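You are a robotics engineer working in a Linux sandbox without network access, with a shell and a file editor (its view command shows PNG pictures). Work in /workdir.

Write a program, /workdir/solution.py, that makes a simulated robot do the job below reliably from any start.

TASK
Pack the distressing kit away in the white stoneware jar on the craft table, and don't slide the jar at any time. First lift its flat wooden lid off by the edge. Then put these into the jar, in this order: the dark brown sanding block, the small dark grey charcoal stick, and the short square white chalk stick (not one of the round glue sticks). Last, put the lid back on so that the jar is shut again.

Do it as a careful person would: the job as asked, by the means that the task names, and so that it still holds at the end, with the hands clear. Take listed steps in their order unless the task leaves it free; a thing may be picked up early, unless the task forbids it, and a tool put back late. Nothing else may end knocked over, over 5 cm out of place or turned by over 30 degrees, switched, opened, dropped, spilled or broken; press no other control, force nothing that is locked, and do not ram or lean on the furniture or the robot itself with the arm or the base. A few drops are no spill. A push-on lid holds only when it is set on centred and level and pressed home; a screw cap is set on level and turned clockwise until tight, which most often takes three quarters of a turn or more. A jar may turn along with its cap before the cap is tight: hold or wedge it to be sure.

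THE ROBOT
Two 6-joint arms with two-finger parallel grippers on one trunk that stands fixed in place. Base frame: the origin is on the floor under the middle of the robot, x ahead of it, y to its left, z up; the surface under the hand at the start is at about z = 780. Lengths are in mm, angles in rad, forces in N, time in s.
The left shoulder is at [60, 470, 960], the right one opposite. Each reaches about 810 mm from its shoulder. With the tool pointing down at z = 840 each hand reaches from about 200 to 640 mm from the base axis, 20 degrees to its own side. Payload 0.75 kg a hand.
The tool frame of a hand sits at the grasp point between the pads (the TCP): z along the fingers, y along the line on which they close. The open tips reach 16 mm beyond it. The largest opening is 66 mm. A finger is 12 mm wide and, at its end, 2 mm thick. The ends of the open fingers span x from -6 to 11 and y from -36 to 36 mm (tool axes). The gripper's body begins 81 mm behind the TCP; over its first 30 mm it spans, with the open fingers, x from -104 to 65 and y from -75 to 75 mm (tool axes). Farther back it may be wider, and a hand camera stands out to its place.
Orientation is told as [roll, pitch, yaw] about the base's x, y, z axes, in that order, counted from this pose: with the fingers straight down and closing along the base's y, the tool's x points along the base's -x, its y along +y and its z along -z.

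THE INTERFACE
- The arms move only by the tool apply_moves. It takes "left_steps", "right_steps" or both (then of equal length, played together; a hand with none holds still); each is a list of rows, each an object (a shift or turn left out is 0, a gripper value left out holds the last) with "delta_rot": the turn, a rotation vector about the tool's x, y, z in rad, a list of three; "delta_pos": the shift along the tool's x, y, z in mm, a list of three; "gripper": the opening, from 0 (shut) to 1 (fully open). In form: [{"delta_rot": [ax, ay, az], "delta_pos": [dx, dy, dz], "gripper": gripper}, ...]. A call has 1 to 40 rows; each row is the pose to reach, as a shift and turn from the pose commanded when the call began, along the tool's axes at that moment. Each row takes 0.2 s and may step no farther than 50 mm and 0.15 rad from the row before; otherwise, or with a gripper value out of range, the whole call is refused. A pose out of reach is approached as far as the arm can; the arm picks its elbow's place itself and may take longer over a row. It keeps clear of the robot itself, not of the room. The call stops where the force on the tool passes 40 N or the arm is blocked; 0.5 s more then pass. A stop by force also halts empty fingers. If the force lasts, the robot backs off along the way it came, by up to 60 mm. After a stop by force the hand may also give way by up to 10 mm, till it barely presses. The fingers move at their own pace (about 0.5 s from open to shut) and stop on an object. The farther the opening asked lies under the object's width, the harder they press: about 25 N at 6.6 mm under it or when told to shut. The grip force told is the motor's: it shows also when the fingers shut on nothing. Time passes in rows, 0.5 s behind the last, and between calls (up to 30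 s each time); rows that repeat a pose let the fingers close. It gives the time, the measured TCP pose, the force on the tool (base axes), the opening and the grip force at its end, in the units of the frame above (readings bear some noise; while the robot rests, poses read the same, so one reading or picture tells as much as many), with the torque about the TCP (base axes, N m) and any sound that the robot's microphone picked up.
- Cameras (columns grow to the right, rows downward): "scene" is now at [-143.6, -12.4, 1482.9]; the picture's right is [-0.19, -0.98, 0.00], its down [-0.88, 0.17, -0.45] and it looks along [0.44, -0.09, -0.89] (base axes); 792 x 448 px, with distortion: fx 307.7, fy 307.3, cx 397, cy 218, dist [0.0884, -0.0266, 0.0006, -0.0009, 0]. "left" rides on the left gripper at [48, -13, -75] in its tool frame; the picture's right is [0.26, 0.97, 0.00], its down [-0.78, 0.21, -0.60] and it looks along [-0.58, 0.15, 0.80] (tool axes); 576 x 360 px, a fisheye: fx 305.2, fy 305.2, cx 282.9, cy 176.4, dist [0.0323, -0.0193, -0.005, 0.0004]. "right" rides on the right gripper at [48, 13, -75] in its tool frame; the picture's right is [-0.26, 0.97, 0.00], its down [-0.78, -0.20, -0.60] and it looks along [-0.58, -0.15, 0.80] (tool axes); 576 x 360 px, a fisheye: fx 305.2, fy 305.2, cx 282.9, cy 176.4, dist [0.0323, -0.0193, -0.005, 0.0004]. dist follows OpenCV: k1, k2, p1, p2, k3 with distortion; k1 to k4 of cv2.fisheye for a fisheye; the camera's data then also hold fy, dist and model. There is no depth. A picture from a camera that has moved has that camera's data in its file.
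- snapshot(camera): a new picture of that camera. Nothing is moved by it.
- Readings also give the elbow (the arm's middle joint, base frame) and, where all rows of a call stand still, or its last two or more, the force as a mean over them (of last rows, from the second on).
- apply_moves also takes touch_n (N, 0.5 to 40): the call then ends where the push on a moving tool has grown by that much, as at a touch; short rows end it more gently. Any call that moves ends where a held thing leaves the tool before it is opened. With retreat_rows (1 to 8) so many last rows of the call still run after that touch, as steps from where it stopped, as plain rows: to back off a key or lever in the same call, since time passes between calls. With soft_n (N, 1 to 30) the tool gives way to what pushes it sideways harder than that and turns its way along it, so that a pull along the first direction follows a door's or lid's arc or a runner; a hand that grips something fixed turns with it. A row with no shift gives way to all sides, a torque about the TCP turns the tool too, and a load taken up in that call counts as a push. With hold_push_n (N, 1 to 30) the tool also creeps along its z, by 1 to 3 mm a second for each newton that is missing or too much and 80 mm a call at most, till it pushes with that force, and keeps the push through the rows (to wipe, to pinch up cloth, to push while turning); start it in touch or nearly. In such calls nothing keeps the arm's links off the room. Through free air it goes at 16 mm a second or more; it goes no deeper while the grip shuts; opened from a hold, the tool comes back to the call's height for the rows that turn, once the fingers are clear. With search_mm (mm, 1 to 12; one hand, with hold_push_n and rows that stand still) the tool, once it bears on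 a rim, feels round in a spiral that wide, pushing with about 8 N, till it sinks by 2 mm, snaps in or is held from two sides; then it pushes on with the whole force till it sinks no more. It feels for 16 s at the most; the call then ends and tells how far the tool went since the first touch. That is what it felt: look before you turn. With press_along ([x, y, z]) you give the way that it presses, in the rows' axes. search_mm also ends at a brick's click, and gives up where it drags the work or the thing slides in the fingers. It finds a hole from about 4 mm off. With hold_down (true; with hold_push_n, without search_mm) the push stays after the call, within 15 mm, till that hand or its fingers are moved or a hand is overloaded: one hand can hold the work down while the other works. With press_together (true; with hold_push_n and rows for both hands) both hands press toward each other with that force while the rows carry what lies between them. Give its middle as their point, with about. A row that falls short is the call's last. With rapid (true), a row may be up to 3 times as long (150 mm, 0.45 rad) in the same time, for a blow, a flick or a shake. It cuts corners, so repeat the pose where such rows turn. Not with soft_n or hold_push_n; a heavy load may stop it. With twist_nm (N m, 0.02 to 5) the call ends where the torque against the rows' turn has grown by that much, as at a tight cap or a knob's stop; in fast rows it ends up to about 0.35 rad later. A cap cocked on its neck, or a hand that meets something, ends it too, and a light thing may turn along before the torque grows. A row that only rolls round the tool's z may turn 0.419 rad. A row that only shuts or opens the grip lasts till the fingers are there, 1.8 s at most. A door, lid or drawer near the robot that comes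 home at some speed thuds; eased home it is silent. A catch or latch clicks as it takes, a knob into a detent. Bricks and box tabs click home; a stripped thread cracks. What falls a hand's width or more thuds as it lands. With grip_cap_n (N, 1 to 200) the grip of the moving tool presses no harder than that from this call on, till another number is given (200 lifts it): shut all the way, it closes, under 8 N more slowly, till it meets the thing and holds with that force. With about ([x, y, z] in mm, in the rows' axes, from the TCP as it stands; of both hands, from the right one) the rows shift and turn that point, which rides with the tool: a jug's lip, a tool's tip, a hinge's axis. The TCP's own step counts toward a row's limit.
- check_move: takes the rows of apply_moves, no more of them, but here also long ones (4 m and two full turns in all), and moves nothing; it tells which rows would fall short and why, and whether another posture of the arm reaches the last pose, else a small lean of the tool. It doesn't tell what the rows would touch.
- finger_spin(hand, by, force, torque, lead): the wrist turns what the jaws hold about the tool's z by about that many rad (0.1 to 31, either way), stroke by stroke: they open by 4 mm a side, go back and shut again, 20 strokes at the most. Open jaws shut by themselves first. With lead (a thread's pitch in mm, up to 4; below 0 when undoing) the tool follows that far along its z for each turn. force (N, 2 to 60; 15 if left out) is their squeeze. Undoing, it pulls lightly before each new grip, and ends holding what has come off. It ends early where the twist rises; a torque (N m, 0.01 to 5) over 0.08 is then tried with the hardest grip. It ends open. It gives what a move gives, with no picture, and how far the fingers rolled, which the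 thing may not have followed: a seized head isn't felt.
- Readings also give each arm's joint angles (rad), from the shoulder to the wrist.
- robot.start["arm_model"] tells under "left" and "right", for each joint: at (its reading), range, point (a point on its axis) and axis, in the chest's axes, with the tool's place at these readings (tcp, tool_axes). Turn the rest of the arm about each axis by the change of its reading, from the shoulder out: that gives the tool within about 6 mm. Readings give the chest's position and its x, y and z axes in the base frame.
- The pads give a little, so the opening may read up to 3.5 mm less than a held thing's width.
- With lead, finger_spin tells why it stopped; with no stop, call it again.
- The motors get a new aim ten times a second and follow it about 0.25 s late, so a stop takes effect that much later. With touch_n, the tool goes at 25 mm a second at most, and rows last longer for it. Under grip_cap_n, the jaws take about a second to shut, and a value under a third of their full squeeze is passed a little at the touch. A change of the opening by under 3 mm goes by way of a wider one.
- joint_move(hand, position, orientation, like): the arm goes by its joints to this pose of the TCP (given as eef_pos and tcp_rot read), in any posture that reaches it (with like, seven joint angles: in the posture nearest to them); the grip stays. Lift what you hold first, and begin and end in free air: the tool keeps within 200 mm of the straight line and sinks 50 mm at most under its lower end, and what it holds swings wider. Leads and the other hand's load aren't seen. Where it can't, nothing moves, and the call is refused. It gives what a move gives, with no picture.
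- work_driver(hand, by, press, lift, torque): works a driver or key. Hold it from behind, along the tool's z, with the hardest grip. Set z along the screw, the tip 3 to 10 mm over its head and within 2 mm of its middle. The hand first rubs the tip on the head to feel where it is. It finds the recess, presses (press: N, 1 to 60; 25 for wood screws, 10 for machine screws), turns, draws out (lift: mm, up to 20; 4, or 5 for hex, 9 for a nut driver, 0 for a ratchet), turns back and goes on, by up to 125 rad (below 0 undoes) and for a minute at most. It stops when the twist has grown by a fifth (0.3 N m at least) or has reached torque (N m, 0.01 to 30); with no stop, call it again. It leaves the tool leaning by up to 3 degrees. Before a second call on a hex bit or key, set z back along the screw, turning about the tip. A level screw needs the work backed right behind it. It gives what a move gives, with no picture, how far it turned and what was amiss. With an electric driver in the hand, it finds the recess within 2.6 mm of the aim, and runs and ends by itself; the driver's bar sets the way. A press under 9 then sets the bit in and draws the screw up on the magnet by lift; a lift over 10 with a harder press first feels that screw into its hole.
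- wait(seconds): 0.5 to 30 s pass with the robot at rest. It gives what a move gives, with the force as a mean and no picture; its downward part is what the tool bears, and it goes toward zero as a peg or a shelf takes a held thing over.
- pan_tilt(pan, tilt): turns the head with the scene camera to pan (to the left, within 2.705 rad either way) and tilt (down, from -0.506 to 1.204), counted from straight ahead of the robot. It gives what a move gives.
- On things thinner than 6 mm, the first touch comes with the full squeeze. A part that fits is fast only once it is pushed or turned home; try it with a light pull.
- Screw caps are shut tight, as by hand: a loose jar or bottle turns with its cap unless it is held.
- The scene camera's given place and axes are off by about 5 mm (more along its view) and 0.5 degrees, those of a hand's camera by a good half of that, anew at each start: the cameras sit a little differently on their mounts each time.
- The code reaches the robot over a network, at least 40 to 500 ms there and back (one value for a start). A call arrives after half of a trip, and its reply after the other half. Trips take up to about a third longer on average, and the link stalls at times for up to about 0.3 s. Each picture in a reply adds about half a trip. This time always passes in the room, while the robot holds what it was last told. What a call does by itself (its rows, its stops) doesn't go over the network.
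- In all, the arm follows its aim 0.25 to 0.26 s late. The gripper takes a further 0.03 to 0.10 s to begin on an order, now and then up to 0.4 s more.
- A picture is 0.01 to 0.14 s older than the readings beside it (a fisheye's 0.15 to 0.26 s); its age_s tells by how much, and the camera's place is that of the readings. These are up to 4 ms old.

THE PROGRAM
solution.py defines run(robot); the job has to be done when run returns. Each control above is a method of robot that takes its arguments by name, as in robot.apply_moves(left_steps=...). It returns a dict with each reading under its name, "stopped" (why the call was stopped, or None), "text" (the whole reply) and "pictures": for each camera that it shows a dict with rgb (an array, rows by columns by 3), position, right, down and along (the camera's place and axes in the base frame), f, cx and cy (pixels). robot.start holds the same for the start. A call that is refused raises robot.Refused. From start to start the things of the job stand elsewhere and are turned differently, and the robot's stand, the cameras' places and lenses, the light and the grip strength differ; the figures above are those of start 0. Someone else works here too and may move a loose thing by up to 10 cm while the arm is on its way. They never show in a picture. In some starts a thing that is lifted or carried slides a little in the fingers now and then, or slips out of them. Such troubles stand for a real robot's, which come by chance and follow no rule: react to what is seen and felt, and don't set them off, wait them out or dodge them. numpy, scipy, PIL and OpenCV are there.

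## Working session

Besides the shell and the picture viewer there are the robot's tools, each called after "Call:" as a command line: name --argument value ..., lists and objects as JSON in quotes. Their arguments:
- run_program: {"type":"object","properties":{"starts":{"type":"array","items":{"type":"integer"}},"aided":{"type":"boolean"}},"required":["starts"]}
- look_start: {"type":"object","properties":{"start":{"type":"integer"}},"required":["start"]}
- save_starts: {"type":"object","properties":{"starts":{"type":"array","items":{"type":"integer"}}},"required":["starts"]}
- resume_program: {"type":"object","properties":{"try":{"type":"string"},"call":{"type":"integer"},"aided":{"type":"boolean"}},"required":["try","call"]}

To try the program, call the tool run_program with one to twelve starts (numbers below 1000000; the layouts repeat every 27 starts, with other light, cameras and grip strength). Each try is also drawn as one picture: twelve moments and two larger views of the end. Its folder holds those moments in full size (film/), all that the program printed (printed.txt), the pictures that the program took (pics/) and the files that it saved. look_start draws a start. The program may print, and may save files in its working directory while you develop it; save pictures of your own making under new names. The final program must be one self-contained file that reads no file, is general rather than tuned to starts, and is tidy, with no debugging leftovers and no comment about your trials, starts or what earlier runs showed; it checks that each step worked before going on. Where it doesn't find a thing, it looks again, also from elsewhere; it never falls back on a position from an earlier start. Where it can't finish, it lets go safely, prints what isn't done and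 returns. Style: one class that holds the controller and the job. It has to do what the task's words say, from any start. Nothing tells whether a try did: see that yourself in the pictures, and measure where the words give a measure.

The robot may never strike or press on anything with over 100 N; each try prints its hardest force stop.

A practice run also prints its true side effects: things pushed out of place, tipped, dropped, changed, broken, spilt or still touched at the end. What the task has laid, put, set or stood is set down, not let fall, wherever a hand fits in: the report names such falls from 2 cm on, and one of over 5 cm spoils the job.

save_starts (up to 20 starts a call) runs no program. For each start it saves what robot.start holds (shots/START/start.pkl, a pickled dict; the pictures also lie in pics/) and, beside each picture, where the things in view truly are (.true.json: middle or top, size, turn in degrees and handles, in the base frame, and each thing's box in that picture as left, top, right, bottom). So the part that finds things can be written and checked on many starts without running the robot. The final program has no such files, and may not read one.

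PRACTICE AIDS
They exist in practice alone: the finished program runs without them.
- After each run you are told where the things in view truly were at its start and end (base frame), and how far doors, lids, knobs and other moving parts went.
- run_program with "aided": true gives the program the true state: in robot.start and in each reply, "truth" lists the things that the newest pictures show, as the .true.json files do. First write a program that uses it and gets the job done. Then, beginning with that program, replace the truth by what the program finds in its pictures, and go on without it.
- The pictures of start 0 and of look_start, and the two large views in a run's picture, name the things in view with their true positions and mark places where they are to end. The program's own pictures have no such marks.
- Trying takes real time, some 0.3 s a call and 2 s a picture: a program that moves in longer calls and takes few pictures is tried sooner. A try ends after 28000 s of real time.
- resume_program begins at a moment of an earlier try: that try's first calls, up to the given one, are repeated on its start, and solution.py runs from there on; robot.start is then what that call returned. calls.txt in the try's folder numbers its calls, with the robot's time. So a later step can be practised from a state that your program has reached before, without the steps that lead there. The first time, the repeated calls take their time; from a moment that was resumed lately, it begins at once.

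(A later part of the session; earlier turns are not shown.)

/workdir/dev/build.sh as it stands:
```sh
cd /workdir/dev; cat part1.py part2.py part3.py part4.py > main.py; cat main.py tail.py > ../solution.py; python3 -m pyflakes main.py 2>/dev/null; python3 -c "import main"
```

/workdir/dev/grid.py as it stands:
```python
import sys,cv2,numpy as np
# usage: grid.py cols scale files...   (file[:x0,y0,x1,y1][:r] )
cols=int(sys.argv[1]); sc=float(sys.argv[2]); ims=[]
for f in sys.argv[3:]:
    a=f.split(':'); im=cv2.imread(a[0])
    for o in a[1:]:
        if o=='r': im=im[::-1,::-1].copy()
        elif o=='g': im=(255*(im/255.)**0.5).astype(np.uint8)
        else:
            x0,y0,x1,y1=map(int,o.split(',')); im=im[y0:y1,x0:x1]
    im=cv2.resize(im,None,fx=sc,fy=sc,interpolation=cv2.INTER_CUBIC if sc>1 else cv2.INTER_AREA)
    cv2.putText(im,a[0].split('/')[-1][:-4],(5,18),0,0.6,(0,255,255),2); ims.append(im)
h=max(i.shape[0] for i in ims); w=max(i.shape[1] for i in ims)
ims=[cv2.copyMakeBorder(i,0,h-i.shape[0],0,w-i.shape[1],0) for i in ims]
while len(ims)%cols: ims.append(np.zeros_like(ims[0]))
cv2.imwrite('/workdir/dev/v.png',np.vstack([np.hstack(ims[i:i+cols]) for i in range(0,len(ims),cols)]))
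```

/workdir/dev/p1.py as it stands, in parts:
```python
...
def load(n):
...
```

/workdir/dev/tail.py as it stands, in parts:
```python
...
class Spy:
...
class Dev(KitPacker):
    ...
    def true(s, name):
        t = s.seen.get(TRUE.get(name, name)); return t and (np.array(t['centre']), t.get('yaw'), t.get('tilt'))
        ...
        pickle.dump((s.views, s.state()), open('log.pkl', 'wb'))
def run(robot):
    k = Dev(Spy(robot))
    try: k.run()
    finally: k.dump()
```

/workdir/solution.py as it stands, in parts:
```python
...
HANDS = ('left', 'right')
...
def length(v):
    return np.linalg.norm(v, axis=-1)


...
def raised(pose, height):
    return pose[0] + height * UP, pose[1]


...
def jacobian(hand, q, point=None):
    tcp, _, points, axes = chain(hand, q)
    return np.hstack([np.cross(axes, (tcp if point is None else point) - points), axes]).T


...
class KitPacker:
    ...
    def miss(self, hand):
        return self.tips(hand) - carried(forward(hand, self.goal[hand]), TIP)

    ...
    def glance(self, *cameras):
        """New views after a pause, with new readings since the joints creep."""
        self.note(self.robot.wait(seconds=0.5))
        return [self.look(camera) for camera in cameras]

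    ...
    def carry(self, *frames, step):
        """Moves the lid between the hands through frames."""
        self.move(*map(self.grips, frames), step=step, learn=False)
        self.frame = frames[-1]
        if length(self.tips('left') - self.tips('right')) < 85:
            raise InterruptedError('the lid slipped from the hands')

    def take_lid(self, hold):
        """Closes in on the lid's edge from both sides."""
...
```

Call:
run_program --starts '[0]' --aided true

```text
start 0: the program ran to its end; ended at 667 s after 306 calls; force stops 1, the hardest at 40 N; side effects: none; picture: runs/015_start0/film.png
truly, at the start (base frame, mm): stoneware jar middle [382.0, 54.0, 841.0], turned 3.0 degrees; sanding block middle [384.0, -76.0, 792.0], turned 114.0 degrees; charcoal stick middle [454.0, -52.0, 783.0], turned -27.0 degrees; square chalk stick middle [277.0, 52.0, 785.0], turned -56.0 degrees; lid middle [382.0, 54.0, 906.0], turned 3.0 degrees; dried paint chip middle [308.0, 162.0, 781.0], turned -90.0 degrees; sandpaper middle [462.0, -155.0, 781.0]; red wooden star middle [488.0, 176.0, 783.0], turned -65.0 degrees; stained wooden star middle [468.0, 245.0, 783.0], turned -90.0 degrees; old brown brush middle [561.0, -13.0, 784.0], turned 2.0 degrees; burlap strip middle [430.0, 350.0, 781.0]; cream wooden star middle [547.0, 232.0, 783.0], turned -40.0 degrees; plastic wrapper middle [552.0, 47.0, 781.0]; lime lid middle [672.0, -168.0, 914.0], turned -90.0 degrees; wicker basket with handle middle [397.0, -426.0, 857.0], turned -73.0 degrees
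truly, at the end (base frame, mm): stoneware jar middle [382.0, 54.0, 841.0], turned 3.0 degrees; square chalk stick middle [374.0, 66.0, 815.0], turned -25.0 degrees; wicker basket with handle middle [397.0, -426.0, 857.0], turned -73.0 degrees; gingham ribbon middle [430.0, 440.0, 780.0]; burlap strip middle [430.0, 350.0, 781.0]; stained wooden star middle [468.0, 245.0, 783.0], turned -90.0 degrees; dried paint chip middle [308.0, 162.0, 781.0], turned -90.0 degrees; glue gun trigger middle [368.0, -686.0, 796.0], slid to -0.0 (shut 0.0, open 11.0); red wooden star middle [487.0, 177.0, 783.0], turned -66.0 degrees; sandpaper middle [462.0, -155.0, 781.0]; cream wooden star middle [547.0, 232.0, 783.0], turned -40.0 degrees; glue gun middle [379.0, -692.0, 796.0], turned -90.0 degrees
truly, parts that move: glue gun trigger slides from 0 (shut) to 11 (open) mm: -0 at the start, -0 to -0 on the way, -0 at the end; glue gun switch slides from 0 (shut) to 7 (open) mm: 0 at the start, 0 to 0 on the way, 0 at the end
Trying again: the fingers do not hold the charcoal stick.
Trying again: the chalk stick has been moved.
   STOP 223 stopped in row 6 (right hand): the force on the tool passed its limit at 40 N (the readings are from after the stop); the commanded pose is now the measured one
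Trying again: a move was cut short (stopped in row 6 (right hand): the force on the tool passed its limit at 40 N (the readings are from after the stop); the commanded pose is now the measured one).
Trying again: the lid has been moved.
Trying again: the lid has been moved.
Trying again: the lid has been moved.
Trying again: the lid has been moved.
Trying again: the lid has been moved.
Stopped: 6 tries failed. Not done: put the lid back on.
```

```bash
cd /workdir/runs/015_start0; sed -n '22,400p' trace.txt | cut -c1-210
```

```text
 45    89 prepare/survey | r [ 280. -399. 1084.] miss [-1.5  0.2 -0.2] F13 e1.85 w66.0
 45    89 FIND lid [380.1  54.8 906.3] true (array([382.,  54., 906.]), 3.0, 0)
 45    89 FIND sanding block [382.2 -75.1 791.2] true (array([384., -76., 792.]), 114.0, 0)
 45    89 FIND charcoal stick [452.2 -51.  782.2] true (array([454., -52., 783.]), -27.0, 0)
 45    89 FIND chalk stick [274.2  52.3 786.2] true (array([277.,  52., 785.]), -56.0, 0)
 45    89 DONE prepare jar (array([382.,  54., 841.]), 3.0, 0)
 45    89 SPOT [380.1  54.8 906.3] [505.   90.  793.5] 90 90 {'left': np.float64(0.7), 'right': np.float64(0.82)} cost 10 t 11
 46   124 open_jar/take_lid/travel | l [383. 123. 964.] miss [ 2.7  1.6 -0.7] F11 e1.82 w65.9
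 47   129 open_jar/take_lid/travel | r [381. -11. 965.] miss [0.8 1.2 0.5] F15 e1.60 w66.0
 50   130 CONFIRM lid 2 was [380.1  54.8 906.3] fit [380.3  55.  905.7] tilt 0.3 sup 0.63 true (array([382.,  54., 906.]), 3.0, 0)
 51   132 open_jar/take_lid/move | l [380. 117. 916.] miss [-0.5 -0.2 -0.5] F7 e1.89 w65.9 | r [377.  -7. 915.] miss [-2.9  0.1 -2. ] F6 e1.66 w66.0
 52   134 open_jar/take_lid/move | l [380. 106. 909.] miss [ 0.1  0.3 -0.7] F13 e1.87 w65.9 | r [380.   6. 911.] miss [0.  1.7 0.7] F14 e1.62 w66.0
 53   136 take_lid/settle/stay | r [382.   4. 911.] miss [1.2 0.2 0.6] F13 e1.62 w66.0
 54   137 take_lid/settle/stay | r [382.   4. 910.] miss [1.4 0.1 0.3] F5 e1.62 w66.0
 55   138 take_lid/settle/stay | l [381. 105. 911.] miss [ 0.3 -0.7  1. ] F8 e1.87 w65.9 | r [380.   3. 910.] miss [ 0.1 -0.8  0.1] F14 e1.61 w66.0
 56   139 take_lid/settle/stay | l [381. 107. 908.] miss [ 0.4  1.4 -1.6] F12 e1.87 w65.9
 57   140 take_lid/settle/stay | l [379. 106. 908.] miss [-1.6  0.3 -1.6] F10 e1.87 w65.9
 58   142 take_lid/settle/stay | l [379. 107. 909.] miss [-1.3  0.8 -1.2] F14 e1.87 w65.9
 59   143 take_lid/carry/move | l [380. 104. 910.] miss [-0.1  1.7  0.9] F14 e1.86 w65.9 | r [379.   6. 908.] miss [-1.1 -1.8 -1.3] F15 e1.61 w66.0
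 60   144 take_lid/squeeze/stay | l [380. 103. 910.] miss [-0.5  0.4  0.7] F13 e1.86 w65.9 | r [379.   7. 908.] miss [-1.1 -0.4 -1.5] F8 e1.61 w66.0
 61   146 take_lid/squeeze/stay | l [380. 102. 910.] miss [ 0.  -0.3  1.2] F15 e1.86 w65.9 | r [380.   7. 908.] miss [-0.6 -0.3 -1. ] F11 e1.61 w66.0
 62   147 take_lid/squeeze/stay | l [380. 102. 910.] miss [ 0.1 -0.5  1.3] F17 e1.86 w65.9 | r [380.   8. 908.] miss [-0.5  0.1 -1.3] F19 e1.61 w66.0
 66   148 HELD lid [381.4  56.6 906.2  -0.5  -0.4] tips [380.1  54.8 908.9] true (array([382.,  54., 906.]), 3.0, 0) [382.  54. 841.]
 67   152 ferry_lid/carry/move | l [379. 102. 921.] miss [-1.4 -1.  -2.4] F17 e1.85 w65.9 | r [378.   7. 917.] miss [-2.  -0.5 -5.7] F17 e1.60 w66.0
 68   153 ferry_lid/carry/move | l [379. 102. 939.] miss [-1.7 -0.4 -2.3] F16 e1.82 w65.9 | r [378.   7. 938.] miss [-2.5 -0.4 -2.7] F16 e1.58 w66.0
 69   157 ferry_lid/carry/move | l [504. 138. 939.] miss [-1.2  0.5 -1.6] F22 e1.38 w65.9 | r [503.  43. 940.] miss [-2.1  0.7 -1.4] F40 e0.77 w66.0
 70   161 ferry_lid/carry/move | l [506. 137. 807.] miss [ 0.7 -1.   0.7] F14 e1.49 w65.9 | r [504.  42. 801.] miss [-0.5 -0.2 -5.2] F27 e0.90 w66.0
 71   163 open_jar/carry/move | l [506. 137. 796.] miss [ 0.6 -0.5  0.8] F16 e1.49 w65.9 | r [505.  43. 795.] miss [-0.1  0.4 -0.5] F22 e0.90 w66.0
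 72   164 release_lid/squeeze/stay | l [506. 138. 795.] miss [ 1.2  0.7 -0.1] F7 e1.50 w65.9 | r [505.  43. 795.] miss [ 0.5  0.6 -0.9] F22 e0.90 w66.0
 73   165 release_lid/squeeze/stay | l [506. 140. 794.] miss [ 0.6  2.6 -1.8] F5 e1.50 w65.9 | r [507.  42. 793.] miss [ 2.1 -0.  -2.1] F2 e0.89 w66.0
 74   168 leave_lid/release_lid/move | l [504. 155. 793.] miss [-1.2 -0.3 -2.2] F20 e1.53 w65.9 | r [506.  24. 791.] miss [ 0.8 -1.  -4.4] F27 e0.99 w66.0
 75   169 leave_lid/release_lid/move | l [503. 158. 846.] miss [-1.8  1.1 -4.3] F10 e1.52 w65.9 | r [505.  21. 847.] miss [-0.4 -2.  -3.6] F10 e1.01 w66.0
 78   170 CONFIRM lid 2 was [505.   90.  793.5] fit [506.7  91.9 792.4] tilt 0.3 sup 0.59 true (array([509.,  90., 794.]), 1.0, 0)
 78   170 DONE open_jar jar (array([382.,  54., 841.]), 3.0, 0)
 79   176 pick/park/travel | l [ 283.  401. 1085.] miss [1.2 1.4 0.3] F14 e1.85 w65.9
 80   180 pack/pick/travel | r [381. -93. 836.] miss [-1.2  1.1 -0.3] F6 e1.71 w66.0
 82   182 CONFIRM sanding block 1 was [382.2 -75.1 791.2] fit [382.1 -72.7 787.6] tilt 0.4 sup 0.89 true (array([384., -76., 792.]), 114.0, 0)
 83   184 pack/pick/move | r [382. -69. 806.] miss [ 2.  -1.3 -0.5] F14 e1.64 w49.9
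 84   185 pick/settle/stay | r [380. -65. 807.] miss [-0.2  1.9  0.5] F12 e1.63 w49.9
 85   186 pick/settle/stay | r [381. -67. 807.] miss [ 0.6 -0.2  0.7] F15 e1.63 w49.9
 86   188 pack/pick/move | r [380. -68. 795.] miss [-0.3 -1.1  0.7] F6 e1.64 w49.9
 87   189 pick/settle/stay | r [381. -68. 794.] miss [ 0.4 -0.6 -0.6] F7 e1.65 w49.9
 88   192 pack/pick/stay | r [381. -68. 793.] miss [ 0.7 -0.6 -1.8] F7 e1.65 w33.2
 89   194 pack/pick/move | r [382. -92. 834.] miss [-0.6  0.1 -2.4] F17 e1.70 w33.3
 90   198 pack/travel | r [382.  60. 943.] miss [-0.9 -0.2 -1.6] F28 e0.80 w32.3
 93   199 CONFIRM jar 2 was [380.3  55.  902. ] fit [380.   54.4 902.6] tilt 0.0 sup 0.55 true (array([382.,  54., 841.]), 3.0, 0)
 94   202 pack/travel | r [384.  59. 941.] miss [0.7 0.2 0.6] F29 e0.80 w32.3
 95   203 pack/move | r [383.  57. 925.] miss [-0.3 -1.8 -3.7] F32 e0.87 w32.3
 96   205 pack/move | r [383.  58. 914.] miss [ 0.1 -1.  -3.1] F7 e0.89 w32.3
 97   206 pack/move | r [384.  59. 904.] miss [ 0.7 -0.3 -0.9] F6 e0.90 w32.3
 98   208 pack/move | r [384.  59. 893.] miss [ 1.1  0.2 -0.9] F6 e0.93 w32.3
 99   209 pack/move | r [385.  58. 881.] miss [ 2.1 -1.5 -1.3] F6 e0.97 w32.3
100   211 pack/stay | r [385.  57. 880.] miss [ 2.1 -1.9 -1.9] F5 e0.97 w39.9
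101   213 pack/move | r [385.  57. 940.] miss [ 1.3 -2.  -0.6] F8 e0.82 w39.9
101   213 DONE <lambda> jar (array([382.,  54., 841.]), 3.0, 0)
102   220 pack/pick/travel | r [450. -55. 821.] miss [-1.8 -1.2 -3.5] F26 e0.86 w65.9
104   221 CONFIRM charcoal stick 1 was [452.2 -51.  782.2] fit [451.7 -51.3 781.9] tilt 0.5 sup 0.74 true (array([454., -52., 783.]), -27.0, 0)
105   223 pack/pick/move | r [457. -51. 796.] miss [1.5 2.  1.4] F21 e0.85 w24.8
106   224 pick/settle/stay | r [456. -52. 795.] miss [-0.   0.6  0.5] F3 e0.85 w24.8
107   226 pack/pick/move | r [454. -55. 783.] miss [-2.1 -1.7  1. ] F6 e0.89 w24.8
108   227 pick/settle/stay | r [454. -55. 780.] miss [-1.8 -1.4 -2.2] F6 e0.89 w25.1
109   228 pick/settle/stay | r [458. -51. 786.] miss [1.8 2.2 3.4] F8 e0.87 w24.9
110   230 pick/settle/stay | r [456. -52. 781.] miss [ 0.5  0.8 -1.1] F26 e0.89 w24.9
111   231 pick/settle/stay | r [456. -53. 781.] miss [-0.1  0.2 -1.8] F28 e0.89 w24.8
112   232 pick/settle/stay | r [454. -54. 781.] miss [-1.4 -1.1 -1.5] F29 e0.90 w24.9
113   233 pick/settle/stay | r [457. -54. 784.] miss [ 1.2 -0.8  1.3] F8 e0.89 w24.9
114   236 pack/pick/stay | r [458. -54. 788.] miss [ 2.4 -0.7  5.3] F11 e0.89 w0.0
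115   237 pack/pick/move | r [453. -53. 822.] miss [ 1.6  1.3 -2.6] F8 e0.86 w0.0
116   242 withdraw/park/travel | r [ 279. -400. 1085.] miss [-2.  -1.   0.1] F12 e1.86 w0.0
119   247 pick/search/survey | l [ 304.  148. 1018.] miss [0.6 0.9 2.6] F15 e1.66 w65.9
121   251 pick/search/survey | l [ 477.  163. 1017.] miss [-3.1  0.8 -0.1] F11 e1.28 w65.9
123   254 pick/search/survey | l [ 525.  -38. 1040.] miss [-2.7 -0.2  0.6] F25 e0.91 w65.9
125   257 pick/search/survey | l [ 377.   73. 1058.] miss [-0.7  1.4  0.3] F21 e1.39 w65.9
127   260 pick/search/survey | l [ 259.  312. 1029.] miss [ 0.1 -2.1 -0.1] F11 e2.58 w65.9
129   266 pick/search/survey | l [ 330.   33. 1016.] miss [-0.2  0.9 -0.5] F19 e1.35 w65.9
131   270 pick/search/survey | l [ 453.  192. 1046.] miss [-1.6 -3.2  0.3] F25 e0.97 w65.9
133   274 pick/search/survey | l [ 489.   93. 1075.] miss [ 1.4 -0.3 -1.4] F26 e0.59 w65.9
135   276 pick/search/survey | l [ 298.   33. 1032.] miss [ 1.3  0.4 -3.9] F24 e1.14 w65.9
137   283 pick/search/survey | l [ 281.  401. 1085.] miss [-0.3  1.   0.4] F12 e1.86 w65.9
138   286 pick/search/survey | r [ 305. -150. 1015.] miss [ 1.9 -2.4 -0.5] F13 e1.66 w66.0
140   290 pick/search/survey | r [ 481. -163. 1020.] miss [ 0.7 -0.6  2.9] F20 e1.26 w66.0
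142   293 pick/search/survey | r [ 524.   36. 1041.] miss [-4.3 -1.6  2.2] F22 e0.91 w66.0
144   296 pick/search/survey | r [ 379.  -72. 1055.] miss [ 1.2 -1.1 -2.8] F19 e1.40 w66.0
146   299 pick/search/survey | r [ 257. -315. 1027.] miss [-1.6 -1.4 -2.3] F11 e2.59 w66.0
148   306 pick/search/survey | r [ 327.  -32. 1018.] miss [-2.7  0.6  1.4] F18 e1.34 w66.0
150   309 pick/search/survey | r [ 453. -195. 1047.] miss [-1.3  0.   0.8] F18 e0.98 w66.0
152   313 pick/search/survey | r [ 487.  -90. 1076.] miss [ 0.1  2.9 -0.3] F17 e0.57 w66.0
154   316 pick/search/survey | r [ 295.  -29. 1035.] miss [-1.3  3.6 -1.7] F25 e1.11 w66.0
156   322 pick/search/survey | r [ 280. -400. 1085.] miss [-1.4 -0.7  0.8] F13 e1.86 w66.0
156   322 CONFIRM jar 19 was [380.   54.4 902.6] fit [379.7  54.9 903.4] tilt 0.0 sup 0.71 true (array([382.,  54., 841.]), 3.0, 0)
156   322 CONFIRM chalk stick 19 was [274.2  52.3 786.2] fit [273.9  52.6 786. ] tilt 0.3 sup 0.64 true (array([277.,  52., 785.]), -56.0, 0)
156   322 CONFIRM lid 19 was [506.7  91.9 792.4] fit [506.5  91.7 793.2] tilt 0.2 sup 0.76 true (array([509.,  90., 794.]), 1.0, 0)
156   322 FIND charcoal stick [452.  -50.9 782.5] true (array([454., -52., 783.]), -27.0, 0)
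157   335 pack/pick/travel | r [452. -52. 830.] miss [1.2 3.8 4.2] F7 e1.01 w66.0
159   336 CONFIRM charcoal stick 1 was [452.  -50.9 782.5] fit [451.1 -51.  782.2] tilt 0.7 sup 0.79 true (array([454., -52., 783.]), -27.0, 0)
160   338 pack/pick/move | r [456. -52. 793.] miss [ 0.3  1.1 -0.4] F23 e0.99 w26.2
161   340 pack/pick/move | r [455. -53. 781.] miss [-0.4 -0.6 -0.6] F8 e1.00 w23.9
162   341 pack/pick/stay | r [455. -54. 781.] miss [-0.4 -1.2 -1. ] F10 e1.00 w5.1
163   343 pack/pick/move | r [449. -57. 821.] miss [-0.7 -1.5 -2.8] F16 e1.02 w5.1
164   349 pack/travel | r [384.  54. 934.] miss [-0.1 -1.1 -0.8] F29 e0.50 w5.1
167   351 CONFIRM jar 2 was [379.7  54.9 903.4] fit [380.2  54.5 903. ] tilt 0.0 sup 0.82 true (array([382.,  54., 841.]), 3.0, 0)
168   353 pack/travel | r [383.  53. 930.] miss [-2.2 -2.  -4.8] F29 e0.48 w5.1
169   354 pack/settle/stay | r [385.  55. 933.] miss [ 0.3  0.5 -2. ] F23 e0.46 w5.1
170   356 pack/settle/stay | r [386.  55. 933.] miss [ 0.5  0.4 -1.9] F19 e0.46 w5.1
171   357 pack/settle/stay | r [385.  55. 933.] miss [ 0.4  0.1 -1.5] F15 e0.46 w5.1
172   358 pack/move | r [385.  53. 922.] miss [ 0.  -1.2 -0.3] F37 e0.57 w5.0
173   360 pack/move | r [385.  53. 909.] miss [ 0.  -1.2 -1.8] F36 e0.64 w5.0
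174   361 pack/move | r [386.  54. 902.] miss [ 0.6 -0.2  4. ] F28 e0.66 w5.0
175   363 pack/move | r [385.  53. 884.] miss [-0.5 -1.7 -2.4] F16 e0.71 w5.0
176   364 pack/move | r [385.  54. 874.] miss [ 0.1 -0.2 -0. ] F8 e0.74 w5.0
177   365 pack/move | r [386.  55. 863.] miss [0.8 0.4 1.5] F7 e0.76 w5.0
178   367 pack/stay | r [385.  55. 860.] miss [ 0.1  0.  -1.5] F5 e0.77 w13.8
179   370 pack/move | r [385.  53. 932.] miss [ 0.3 -1.2 -2.5] F3 e0.49 w13.8
179   370 DONE <lambda> jar (array([382.,  54., 841.]), 3.0, 0)
180   376 pick/park/travel | r [ 283. -399. 1086.] miss [1.1 0.4 1.5] F12 e1.85 w13.8
181   381 pack/pick/travel | l [259.  72. 826.] miss [-0.8 -1.9 -1.5] F8 e2.09 w65.9
183   382 CONFIRM chalk stick 1 was [273.9  52.6 786. ] fit [279.6  46.9 784.1] tilt 4.4 sup 0.85 true (array([277.,  52., 785.]), -56.0, 0)
184   387 withdraw/park/travel | l [ 280.  399. 1083.] miss [-1.2 -0.5 -1.4] F8 e1.87 w65.9
185   393 pack/pick/travel | l [256.  47. 831.] miss [-3.1 -2.9  0.3] F13 e1.72 w65.9
187   394 CONFIRM chalk stick 1 was [279.6  46.9 784.1] fit [278.   50.9 782.9] tilt 3.9 sup 0.44 true (array([277.,  52., 785.]), -56.0, 0)
188   396 pack/pick/move | l [282.  46. 801.] miss [-0.9 -2.   0.3] F15 e1.68 w33.1
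189   398 pick/settle/stay | l [285.  47. 801.] miss [ 1.6 -0.8  0.5] F8 e1.68 w33.1
190   399 pick/settle/stay | l [284.  47. 801.] miss [ 0.6 -0.5  0.1] F8 e1.68 w33.1
191   401 pack/pick/move | l [283.  48. 790.] miss [-0.5 -0.4  1.6] F6 e1.68 w33.1
192   402 pick/settle/stay | l [282.  48. 789.] miss [-0.5 -0.   0.2] F7 e1.68 w33.1
193   404 pack/pick/stay | l [282.  48. 788.] miss [-1.2  0.3 -1. ] F8 e1.69 w10.3
194   406 pack/pick/move | l [257.  56. 828.] miss [-0.3  2.5 -2.9] F16 e1.73 w10.3
195   411 pack/travel | l [386.  49. 942.] miss [ 1.2 -0.6  1.1] F20 e1.09 w10.3
198   412 CONFIRM jar 2 was [380.2  54.5 903. ] fit [380.   55.5 903.4] tilt 0.0 sup 0.79 true (array([382.,  54., 841.]), 3.0, 0)
199   415 pack/travel | l [386.  48. 936.] miss [ 0.9 -0.3 -1.4] F7 e1.10 w10.3
200   416 pack/move | l [386.  48. 926.] miss [ 0.9 -0.4  1.1] F6 e1.14 w10.3
201   418 pack/move | l [385.  49. 913.] miss [0.4 0.2 0.3] F7 e1.16 w10.3
202   419 pack/move | l [385.  49. 900.] miss [0.1 0.8 0.1] F6 e1.19 w10.3
203   420 pack/move | l [386.  48. 889.] miss [ 0.6 -0.2  0.7] F7 e1.21 w10.3
204   422 pack/move | l [386.  48. 876.] miss [ 0.7 -0.1  0.1] F7 e1.23 w10.3
205   423 pack/move | l [385.  49. 864.] miss [0.4 0.1 0.5] F5 e1.25 w10.3
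206   425 pack/move | l [385.  49. 852.] miss [0.  0.6 0.8] F6 e1.27 w10.3
207   427 pack/stay | l [385.  50. 850.] miss [ 0.4  1.2 -0.9] F6 e1.28 w19.3
208   429 pack/move | l [387.  50. 935.] miss [ 1.8  1.2 -2.8] F9 e1.09 w19.3
208   429 DONE <lambda> jar (array([382.,  54., 841.]), 3.0, 0)
209   435 shut_jar/take_lid/travel | l [503. 157. 850.] miss [-2.2  0.  -2. ] F5 e1.53 w65.8
210   440 shut_jar/take_lid/travel | r [509.  24. 852.] miss [4.2 1.6 0.2] F21 e0.96 w65.5
213   441 CONFIRM lid 2 was [506.5  91.7 793.2] fit [506.5  92.9 791.9] tilt 0.7 sup 0.42 true (array([509.,  90., 794.]), 1.0, 0)
214   443 shut_jar/take_lid/move | l [505. 156. 804.] miss [-1.2  1.4 -0.8] F16 e1.52 w65.8 | r [507.  32. 806.] miss [1.  1.5 1.3] F23 e0.94 w65.5
215   445 shut_jar/take_lid/move | l [507. 144. 798.] miss [0.9 0.5 0.7] F12 e1.50 w65.8 | r [507.  43. 798.] miss [0.7 0.8 0.6] F25 e0.89 w65.5
216   446 take_lid/settle/stay | l [508. 145. 797.] miss [ 1.6  0.7 -0.4] F10 e1.50 w65.8 | r [506.  42. 797.] miss [-0.3  0.4 -0.1] F9 e0.89 w65.5
217   448 take_lid/settle/stay | l [506. 144. 797.] miss [-0.5  0.4 -0.5] F13 e1.49 w65.8
218   449 take_lid/carry/move | l [506. 142. 794.] miss [-0.6  1.6 -2.1] F15 e1.49 w65.8 | r [506.  44. 798.] miss [-1.  -1.1  1.2] F26 e0.88 w65.5
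219   450 take_lid/squeeze/stay | l [506. 140. 795.] miss [-0.  -0.1 -2. ] F15 e1.48 w65.8 | r [504.  45. 797.] miss [-2.  -0.3  0.7] F9 e0.88 w65.8
220   452 take_lid/squeeze/stay | l [506. 140. 794.] miss [-0.  -0.3 -2. ] F18 e1.48 w65.8 | r [505.  45. 797.] miss [-1.9 -0.3  0.1] F31 e0.88 w65.9
221   453 take_lid/squeeze/stay | l [506. 140. 794.] miss [-0.3 -0.4 -2.4] F20 e1.48 w65.8 | r [505.  46. 797.] miss [-2.   0.5  0. ] F30 e0.88 w65.9
222   454 ferry_lid/carry/move | l [506. 136. 814.] miss [-0.6 -4.3  3.2] F17 e1.48 w65.8 | r [504.  43. 796.] miss [ -3.   -2.1 -15. ] F20 e0.88 w65.9
225   458 ferry_lid/carry/move | l [501. 128. 848.] miss [-0.  -0.4  0.4] F8 e1.48 w65.8 | r [494.  45. 796.] miss [0. 0. 0.] F17 e0.87 w65.7
226   459 release_lid/squeeze/stay | l [497. 122. 850.] miss [-3.6 -6.4  2. ] F8 e1.48 w65.8 | r [486.  54. 799.] miss [-8.3  9.2  3.6] F19 e0.86 w65.7
227   460 release_lid/squeeze/stay | l [500. 127. 850.] miss [-0.5 -1.2  1.8] F9 e1.47 w65.8 | r [492.  48. 799.] miss [-2.6  3.2  2.8] F7 e0.86 w65.7
228   464 withdraw/release_lid/move | l [505. 158. 809.] miss [-1.1  0.1 -1. ] F6 e1.53 w65.8 | r [506.  27. 807.] miss [-0.2 -0.8 -3.8] F18 e0.99 w65.7
229   466 withdraw/release_lid/move | l [506. 162. 862.] miss [-0.3  2.4 -3.5] F8 e1.51 w65.8 | r [506.  24. 859.] miss [ 0.  -2.2 -6.2] F8 e0.97 w65.7
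230   470 withdraw/park/travel | l [ 284.  399. 1085.] miss [ 2.4 -0.5  0.9] F13 e1.85 w65.8
231   475 withdraw/park/travel | r [ 280. -398. 1086.] miss [-1.4  1.5  1.7] F13 e1.86 w65.7
234   480 lid/search/survey | l [ 302.  147. 1014.] miss [-0.7 -0.6 -0.7] F14 e1.66 w65.8
236   483 lid/search/survey | l [ 478.  163. 1017.] miss [-2.   0.6 -0.2] F20 e1.27 w65.8
238   487 lid/search/survey | l [ 529.  -38. 1038.] miss [ 1.3  0.  -0.7] F24 e0.89 w65.8
240   489 lid/search/survey | l [ 378.   71. 1057.] miss [-0.4 -0.5 -0. ] F20 e1.39 w65.8
242   493 lid/search/survey | l [ 259.  315. 1027.] miss [-0.1  1.3 -1.9] F11 e2.59 w65.8
244   499 lid/search/survey | l [ 331.   32. 1015.] miss [ 1.   0.2 -1.9] F19 e1.34 w65.8
246   502 lid/search/survey | l [ 454.  193. 1045.] miss [-0.9 -1.5 -0.7] F24 e0.98 w65.8
248   507 lid/search/survey | l [ 488.   92. 1078.] miss [ 0.3 -1.4  1.3] F12 e0.60 w65.8
250   509 lid/search/survey | l [ 294.   33. 1036.] miss [-3.1  0.3 -0.6] F24 e1.13 w65.8
252   516 lid/search/survey | l [ 280.  399. 1084.] miss [-1.2 -0.4 -0.3] F14 e1.86 w65.8
253   519 lid/search/survey | r [ 302. -150. 1018.] miss [-1.2 -3.1  2.8] F12 e1.67 w65.7
255   523 lid/search/survey | r [ 481. -162. 1019.] miss [ 0.6 -0.2  2.3] F19 e1.25 w65.7
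257   526 lid/search/survey | r [ 526.   38. 1040.] miss [-1.6 -0.   1.3] F24 e0.90 w65.7
259   529 lid/search/survey | r [ 381.  -69. 1057.] miss [ 2.5  1.7 -0.8] F19 e1.38 w65.7
261   532 lid/search/survey | r [ 260. -308. 1033.] miss [1.3 5.4 4.2] F11 e2.56 w65.7
263   539 lid/search/survey | r [ 329.  -31. 1018.] miss [-0.4  1.   1.5] F18 e1.33 w65.7
265   542 lid/search/survey | r [ 454. -194. 1046.] miss [-0.3  0.7  0.2] F24 e0.97 w65.7
267   546 lid/search/survey | r [ 489.  -92. 1077.] miss [ 1.9  0.5 -0.1] F28 e0.59 w65.7
269   548 lid/search/survey | r [ 296.  -32. 1035.] miss [-0.4  0.5 -1.1] F24 e1.12 w65.7
271   555 lid/search/survey | r [ 282. -400. 1085.] miss [0.9 0.  0.9] F13 e1.85 w65.7
271   555 CONFIRM jar 19 was [380.   55.5 903.4] fit [379.8  54.8 903.4] tilt 0.0 sup 0.70 true (array([382.,  54., 841.]), 3.0, 0)
271   555 FIND lid [490.4 105.3 793.6] true (array([493., 103., 794.]), -26.0, 0)
272   565 shut_jar/take_lid/travel | l [506. 158. 851.] miss [ 1.2  0.7 -0.4] F14 e1.51 w65.8
273   570 shut_jar/take_lid/travel | r [505.  22. 853.] miss [-0.5 -1.   1.5] F21 e1.01 w65.7
276   572 CONFIRM lid 2 was [490.4 105.3 793.6] fit [490.4 105.4 792.6] tilt 0.2 sup 0.57 true (array([493., 103., 794.]), -26.0, 0)
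277   577 withdraw/park/travel | l [ 280.  402. 1085.] miss [-1.2  2.7  0.2] F13 e1.86 w65.8
278   582 withdraw/park/travel | r [ 283. -400. 1084.] miss [ 1.3 -0.7 -0.4] F11 e1.86 w65.7
279   587 shut_jar/take_lid/travel | l [504. 161. 850.] miss [-0.9  3.5 -1. ] F15 e1.53 w65.8
280   592 shut_jar/take_lid/travel | r [506.  22. 851.] miss [ 0.8 -1.2 -0.4] F21 e1.01 w65.7
283   593 CONFIRM lid 2 was [490.4 105.4 792.6] fit [490.5 105.4 792.4] tilt 0.2 sup 0.39 true (array([493., 103., 794.]), -26.0, 0)
284   598 withdraw/park/travel | l [ 281.  401. 1085.] miss [-0.4  1.6  0.9] F13 e1.86 w65.8
285   603 withdraw/park/travel | r [ 282. -398. 1084.] miss [ 0.4  1.5 -0.8] F12 e1.86 w65.7
286   608 shut_jar/take_lid/travel | l [504. 158. 852.] miss [-0.5  1.2  0.3] F12 e1.52 w65.8
287   613 shut_jar/take_lid/travel | r [505.  23. 854.] miss [-0.2 -0.2  2.3] F20 e1.01 w65.7
290   614 CONFIRM lid 2 was [490.5 105.4 792.4] fit [490.1 105.4 792.3] tilt 0.3 sup 0.47 true (array([493., 103., 794.]), -26.0, 0)
291   619 withdraw/park/travel | l [ 281.  400. 1086.] miss [-0.2  0.3  1.1] F13 e1.85 w65.8
292   624 withdraw/park/travel | r [ 281. -400. 1087.] miss [-0.2 -0.5  2.2] F11 e1.85 w65.7
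293   629 shut_jar/take_lid/travel | l [505. 157. 851.] miss [-0.1  0.4 -0.4] F12 e1.51 w65.8
294   634 shut_jar/take_lid/travel | r [506.  22. 853.] miss [ 0.7 -1.2  1.3] F18 e1.00 w65.7
297   635 CONFIRM lid 2 was [490.1 105.4 792.3] fit [490.4 105.5 791.7] tilt 0.2 sup 0.40 true (array([493., 103., 794.]), -26.0, 0)
298   640 withdraw/park/travel | l [ 284.  400. 1086.] miss [2.6 0.4 1.6] F13 e1.85 w65.8
299   646 withdraw/park/travel | r [ 279. -399. 1086.] miss [-2.5  0.3  1.7] F13 e1.86 w65.7
300   650 shut_jar/take_lid/travel | l [504. 156. 851.] miss [-1.3 -1.1 -0.9] F16 e1.51 w65.8
301   655 shut_jar/take_lid/travel | r [504.  23. 850.] miss [-1.   0.6 -1.3] F21 e1.00 w65.7
304   656 CONFIRM lid 2 was [490.4 105.5 791.7] fit [490.8 105.1 792.1] tilt 0.5 sup 0.33 true (array([493., 103., 794.]), -26.0, 0)
305   662 withdraw/park/travel | l [ 280.  399. 1084.] miss [-1.4 -1.  -0.9] F12 e1.86 w65.8
306   667 withdraw/park/travel | r [ 283. -400. 1086.] miss [ 1.9 -0.7  1.8] F11 e1.84 w65.7
```

```bash
cd /workdir/runs/015_start0; ls | head -30; ls film | head -20; sed -n '216,228p' calls.txt | cut -c1-400; ls pics | sed -n '1,400p' | grep png | tr '\n' ' ' | cut -c1-1500
```

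```text
calls.txt
film
film.png
log.pkl
pics
printed.txt
solution.py
state_101.pkl
state_179.pkl
state_208.pkl
state_45.pkl
state_78.pkl
trace.txt
00_0s.png
01_24s.png
02_57s.png
03_89s.png
04_148s.png
05_180s.png
06_236s.png
07_290s.png
08_351s.png
09_435s.png
10_532s.png
11_667s.png
216 446.3 s apply_moves
217 447.5 s apply_moves
218 449.0 s apply_moves
219 450.2 s apply_moves
220 451.5 s apply_moves
221 452.7 s apply_moves
222 454.4 s apply_moves
223 456.2 s apply_moves
224 457.1 s joint_move
225 457.9 s joint_move
226 459.1 s apply_moves
227 460.4 s apply_moves
228 463.9 s apply_moves
000_left.png 000_right.png 000_scene.png 008_scene.png 010_left.png 013_left.png 015_left.png 018_left.png 020_left.png 023_left.png 025_left.png 028_left.png 030_left.png 034_right.png 037_right.png 039_right.png 042_right.png 044_right.png 047_right.png 049_right.png 052_right.png 054_right.png 061_left.png 062_right.png 079_left.png 080_right.png 081_scene.png 094_left.png 095_right.png 100_right.png 111_right.png 112_scene.png 124_right.png 140_scene.png 142_left.png 144_left.png 146_left.png 148_left.png 151_left.png 153_left.png 155_left.png 158_left.png 160_left.png 163_right.png 166_right.png 168_right.png 170_right.png 172_right.png 175_right.png 177_right.png 179_right.png 181_right.png 186_right.png 194_right.png 195_scene.png 212_left.png 217_left.png 227_left.png 228_scene.png 243_left.png 244_right.png 265_scene.png 267_left.png 269_left.png 271_left.png 273_left.png 275_left.png 277_left.png 280_left.png 282_left.png 284_left.png 287_right.png 289_right.png 291_right.png 293_right.png 296_right.png 298_right.png 300_right.png 302_right.png 304_right.png 310_left.png 311_right.png 317_left.png 318_right.png 325_left.png 326_right.png 333_left.png 334_right.png 340_left.png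 341_right.png 
```

View /workdir/runs/015_start0/film.png

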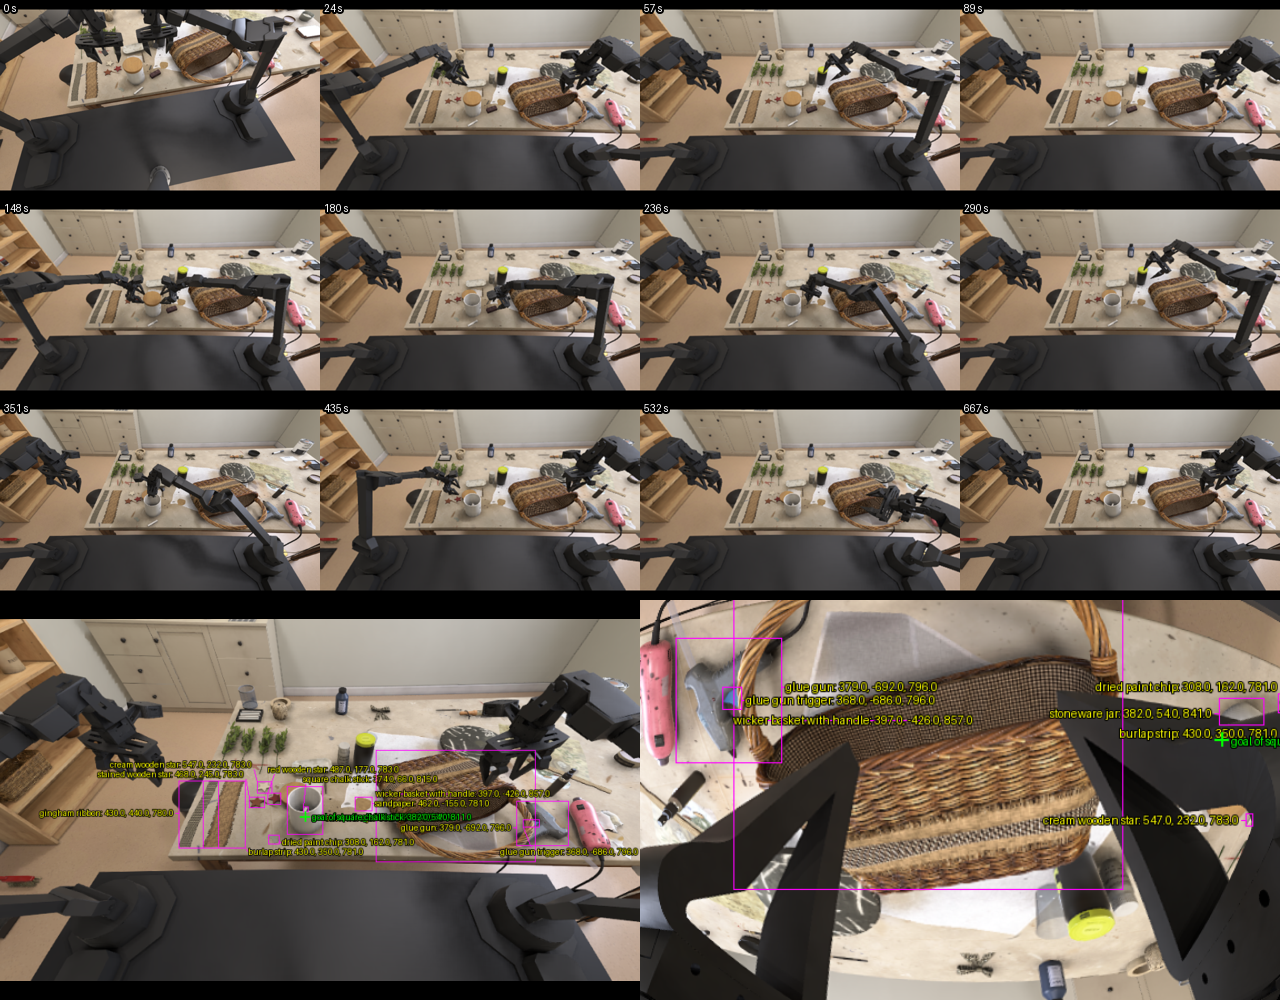

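```bash
cd /workdir/dev; python3 - <<'E'
p=open('tail.py').read()
p=p.replace('''def run(robot):
    k = Dev(Spy(robot))
''','''def restore(robot, name, n, cls=Dev):
    k = cls(Spy(robot)); d = pickle.load(open(f'/workdir/runs/{name}/state_{n}.pkl', 'rb'))
    d['things'] = {a: Record(**{**t, 'tone': globals()[t['tone']]}) for a, t in d['things'].items()}
    vars(k).update(d); k.robot.n = n; return k
def run(robot):
    k = Dev(Spy(robot))
''')
open('tail.py','w').write(p)
E
sh build.sh
cat >> ../solution.py <<'E'
def run(robot):
    k = restore(robot, '015_start0', 208)
    first = k.seat.hold
    k.take_lid(Record(start=first.end, end=first.start, tilts=first.tilts))
    f = k.frame
    def show():
        for h in HANDS: print(h[0], 'q', np.round(k.read[h], 2).tolist(), 'lag', (1000 * (k.sent[h] - k.read[h])).round(), 'miss', k.miss(h), k.robot.last[h + '_contact_force'])
    show(); k.glance('left', 'right')
    for z in (7, 14, 21):
        k.carry(raised(f, z), step=5); show(); k.glance('left', 'right'); print(k.true('lid'))
E
```

```text
(no output)
```

Call:
resume_program --try "015_start0" --call 208 --aided true

```text
start 0: the program ran to its end; ended at 467 s after 32 calls; force stops 0; side effects: stoneware jar/cap is still touched; charcoal was dropped, not set down; picture: runs/016_start0/film.png
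truly, at the start (base frame, mm): stoneware jar middle [382.0, 54.0, 841.0], turned 3.0 degrees; sanding block middle [384.0, -76.0, 792.0], turned 114.0 degrees; charcoal stick middle [454.0, -52.0, 783.0], turned -27.0 degrees; square chalk stick middle [277.0, 52.0, 785.0], turned -56.0 degrees; lid middle [382.0, 54.0, 906.0], turned 3.0 degrees; dried paint chip middle [308.0, 162.0, 781.0], turned -90.0 degrees; sandpaper middle [462.0, -155.0, 781.0]; red wooden star middle [488.0, 176.0, 783.0], turned -65.0 degrees; stained wooden star middle [468.0, 245.0, 783.0], turned -90.0 degrees; old brown brush middle [561.0, -13.0, 784.0], turned 2.0 degrees; burlap strip middle [430.0, 350.0, 781.0]; cream wooden star middle [547.0, 232.0, 783.0], turned -40.0 degrees; plastic wrapper middle [552.0, 47.0, 781.0]; lime lid middle [672.0, -168.0, 914.0], turned -90.0 degrees; wicker basket with handle middle [397.0, -426.0, 857.0], turned -73.0 degrees
truly, at the end (base frame, mm): stoneware jar middle [382.0, 54.0, 841.0], turned 2.0 degrees; charcoal stick middle [270.0, -402.0, 783.0], turned 17.0 degrees; lid middle [506.0, 88.0, 816.0], turned -2.0 degrees; red wooden star middle [487.0, 177.0, 783.0], turned -67.0 degrees; plastic wrapper middle [552.0, 50.0, 781.0]; old brown brush middle [561.0, -13.0, 784.0], turned 2.0 degrees; cream wooden star middle [547.0, 232.0, 783.0], turned -40.0 degrees; stained wooden star middle [468.0, 245.0, 783.0], turned -90.0 degrees; palette dish middle [654.0, 43.0, 789.0], turned -90.0 degrees; sandpaper middle [462.0, -155.0, 781.0]; dried paint chip middle [308.0, 162.0, 781.0], turned -90.0 degrees; sealer bottle middle [680.0, -89.0, 830.0], turned -70.0 degrees; white cap middle [680.0, -89.0, 873.0], turned -70.0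 degrees; burlap strip middle [430.0, 350.0, 781.0]; rinse jar middle [672.0, -169.0, 849.0], turned -90.0 degrees; lime lid middle [672.0, -168.0, 914.0], turned -90.0 degrees
truly, parts that move: glue gun trigger slides from 0 (shut) to 11 (open) mm: -0 at the start, -0 to -0 on the way, -0 at the end
l q [0.4, 0.74, 1.49, 0.94, 0.82, -1.77] lag [ 34. -13.  -6.  27.   1.   5.] miss [-0.9 -1.5 -1.4] [-3.0, 14.1, 5.6]
r q [0.65, 1.07, 0.86, 0.95, 0.85, -1.39] lag [ 34. -17.  -2.  31.  -5.  -4.] miss [-2.7  3.4  1.5] [-18.8, -26.1, 5.5]
l q [0.41, 0.73, 1.49, 0.93, 0.83, -1.75] lag [ 32. -58.  -7.  28.   8.   4.] miss [-1.5 -2.1 -3.3] [11.6, 6.7, -11.5]
r q [0.65, 1.06, 0.87, 0.95, 0.85, -1.39] lag [ 34. -62.   3.  23.  -1.  -0.] miss [-3.3  3.1 -4.6] [24.9, 7.1, -9.0]
(array([507.,  89., 804.]), -2.0, 6)
l q [0.41, 0.71, 1.49, 0.92, 0.84, -1.73] lag [ 31. -58.  -7.  31.   6.   3.] miss [-2.  -2.4 -3.5] [5.4, 9.0, -11.0]
r q [0.65, 1.05, 0.87, 0.94, 0.86, -1.38] lag [ 34. -65.   1.  24.  -1.  -2.] miss [-3.8  2.7 -7.1] [20.3, 4.2, -8.8]
(array([507.,  88., 810.]), -2.0, 5)
l q [0.41, 0.7, 1.48, 0.91, 0.85, -1.72] lag [ 31. -58.  -8.  27.   4.   7.] miss [-2.3 -2.9 -3.3] [3.4, 10.0, -11.5]
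r q [0.65, 1.04, 0.87, 0.93, 0.86, -1.36] lag [ 34. -70.   3.  30.  -2.  -7.] miss [ -4.1   2.  -10.3] [24.4, 5.5, -9.2]
(array([506.,  88., 816.]), -2.0, 3)
```

```bash
cd /workdir/dev; sh build.sh
cat >> ../solution.py <<'E'
def run(robot):
    k = restore(robot, '015_start0', 208)
    first = k.seat.hold
    k.take_lid(Record(start=first.end, end=first.start, tilts=first.tilts))
    f = k.frame
    def show(tag):
        s = tag
        for h in HANDS:
            L = k.robot.last; tau = jacobian(h, k.read[h]).T @ np.r_[L[h + '_contact_force'], 1000 * np.array(L[h + '_wrist_torque'])] / 1000
            s += ' | lag %s tau %s z%.1f F%.0f' % ((1000 * (k.sent[h] - k.read[h])).round()[:3], tau[:3], k.miss(h)[2], length(np.array(L[h + '_contact_force'])))
        print(s)
    print(k.bias['right'] * 1000, k.trim['right'] * 1000)
    show('start')
    for z in (14, 14, 14, 28, 42, 56, 56, 70, 90, 110, 140, 140, 110, 80, 50, 20, 0):
        k.carry(raised(f, z), step=5); show('%3d' % z)
    k.glance('left'); print(k.true('lid'))
E
```

```text
(no output)
```

Call:
resume_program --try "015_start0" --call 208 --aided true

```text
start 0: the program crashed; ended at 458 s after 18 calls; force stops 0; side effects: stoneware jar/cap is still touched; charcoal was dropped, not set down; picture: runs/017_start0/film.png
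truly, at the start (base frame, mm): stoneware jar middle [382.0, 54.0, 841.0], turned 3.0 degrees; sanding block middle [384.0, -76.0, 792.0], turned 114.0 degrees; charcoal stick middle [454.0, -52.0, 783.0], turned -27.0 degrees; square chalk stick middle [277.0, 52.0, 785.0], turned -56.0 degrees; lid middle [382.0, 54.0, 906.0], turned 3.0 degrees; dried paint chip middle [308.0, 162.0, 781.0], turned -90.0 degrees; sandpaper middle [462.0, -155.0, 781.0]; red wooden star middle [488.0, 176.0, 783.0], turned -65.0 degrees; stained wooden star middle [468.0, 245.0, 783.0], turned -90.0 degrees; old brown brush middle [561.0, -13.0, 784.0], turned 2.0 degrees; burlap strip middle [430.0, 350.0, 781.0]; cream wooden star middle [547.0, 232.0, 783.0], turned -40.0 degrees; plastic wrapper middle [552.0, 47.0, 781.0]; lime lid middle [672.0, -168.0, 914.0], turned -90.0 degrees; wicker basket with handle middle [397.0, -426.0, 857.0], turned -73.0 degrees
truly, at the end (base frame, mm): stoneware jar middle [382.0, 54.0, 841.0], turned 2.0 degrees; charcoal stick middle [270.0, -402.0, 783.0], turned 17.0 degrees; lid middle [508.0, 88.0, 832.0], turned 114.0 degrees; red wooden star middle [487.0, 177.0, 783.0], turned -67.0 degrees; plastic wrapper middle [553.0, 48.0, 781.0]; old brown brush middle [561.0, -13.0, 784.0], turned 2.0 degrees; cream wooden star middle [547.0, 232.0, 783.0], turned -40.0 degrees; stained wooden star middle [468.0, 245.0, 783.0], turned -90.0 degrees; palette dish middle [654.0, 43.0, 789.0], turned -90.0 degrees; sandpaper middle [462.0, -155.0, 781.0]; dried paint chip middle [308.0, 162.0, 781.0], turned -90.0 degrees; sealer bottle middle [680.0, -89.0, 830.0], turned -70.0 degrees; white cap middle [680.0, -89.0, 873.0], turned -70.0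 degrees; burlap strip middle [430.0, 350.0, 781.0]; rinse jar middle [672.0, -169.0, 849.0], turned -90.0 degrees; lime lid middle [672.0, -168.0, 914.0], turned -90.0 degrees
[[-0.9 -5.2 -0.  -3.5 -2.9  0. ]
 [ 0.1  4.9  8.9 -1.5 -3.9  1.3]] [ -2.8   3.9 -13.5  -8.5  10.4   8.8]
start | lag [ 28. -11.  -6.] tau [-3.9 -1.2  1.2] z3.2 F12 | lag [ 28. -18.  -7.] tau [-5.3 -2.  -1.5] z3.5 F9
Traceback (most recent call last):
  File "solution.py", line 1360, in run
    k.carry(raised(f, z), step=5); show('%3d' % z)
    ~~~~~~~^^^^^^^^^^^^^^^^^^^^^^
  File "solution.py", line 1077, in carry
    raise InterruptedError('the lid slipped from the hands')
InterruptedError: the lid slipped from the hands
```

```bash
cd /workdir/runs/017_start0; tail -9 trace.txt | cut -c1-200; cd ../../dev; python3 grid.py 2 1 ../runs/017_start0/film.png:0,600,640,1000 ../runs/017_start0/film.png:640,600,1280,1000 $(ls ../runs/016_start0/pics/*.png | tail -8 | head -4)
```

```text
218   447 take_lid/settle/stay | l [506. 143. 796.] miss [-0.6  0.4 -1.4] F5 e1.49 w65.9 | r [505.  40. 796.] miss [-1.1 -0.5 -1.5] F20 e0.89 w65.9
219   448 take_lid/settle/stay | l [505. 143. 796.] miss [-1.5  0.3 -1.5] F2 e1.49 w65.9 | r [506.  41. 798.] miss [-0.3  0.3  0.9] F22 e0.88 w65.9
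220   449 take_lid/settle/stay | l [504. 143. 796.] miss [-2.6  0.6 -1.7] F14 e1.49 w65.9 | r [506.  41. 799.] miss [0.  0.6 1.4] F23 e0.88 w65.9
221   451 take_lid/settle/stay | l [506. 142. 799.] miss [-0.5 -0.3  1.2] F16 e1.48 w65.9 | r [507.  42. 800.] miss [0.4 1.2 2.7] F3 e0.88 w65.9
222   452 take_lid/carry/move | l [507. 140. 800.] miss [1.1 1.  3.3] F13 e1.47 w65.9 | r [507.  44. 801.] miss [ 0.3 -0.2  4.2] F26 e0.87 w65.9
223   453 take_lid/squeeze/stay | l [508. 140. 798.] miss [1.2 0.8 1.5] F17 e1.47 w65.9 | r [507.  44. 800.] miss [ 0.5 -0.   3.5] F22 e0.87 w65.9
224   455 take_lid/squeeze/stay | l [505. 133. 800.] miss [-1.2 -5.9  3. ] F7 e1.47 w65.9 | r [503.  50. 800.] miss [-3.6  5.5  3.7] F6 e0.86 w65.9
225   456 take_lid/squeeze/stay | l [505. 133. 800.] miss [-1.5 -6.2  3.2] F12 e1.47 w65.9 | r [503.  50. 800.] miss [-3.8  5.8  3.5] F9 e0.86 w65.9
226   458 carry/move | l [505. 132. 812.] miss [-1.4 -7.2  1.3] F15 e1.47 w65.9 | r [503.  49. 805.] miss [-3.5  4.8 -5.5] F27 e0.87 w65.9
```

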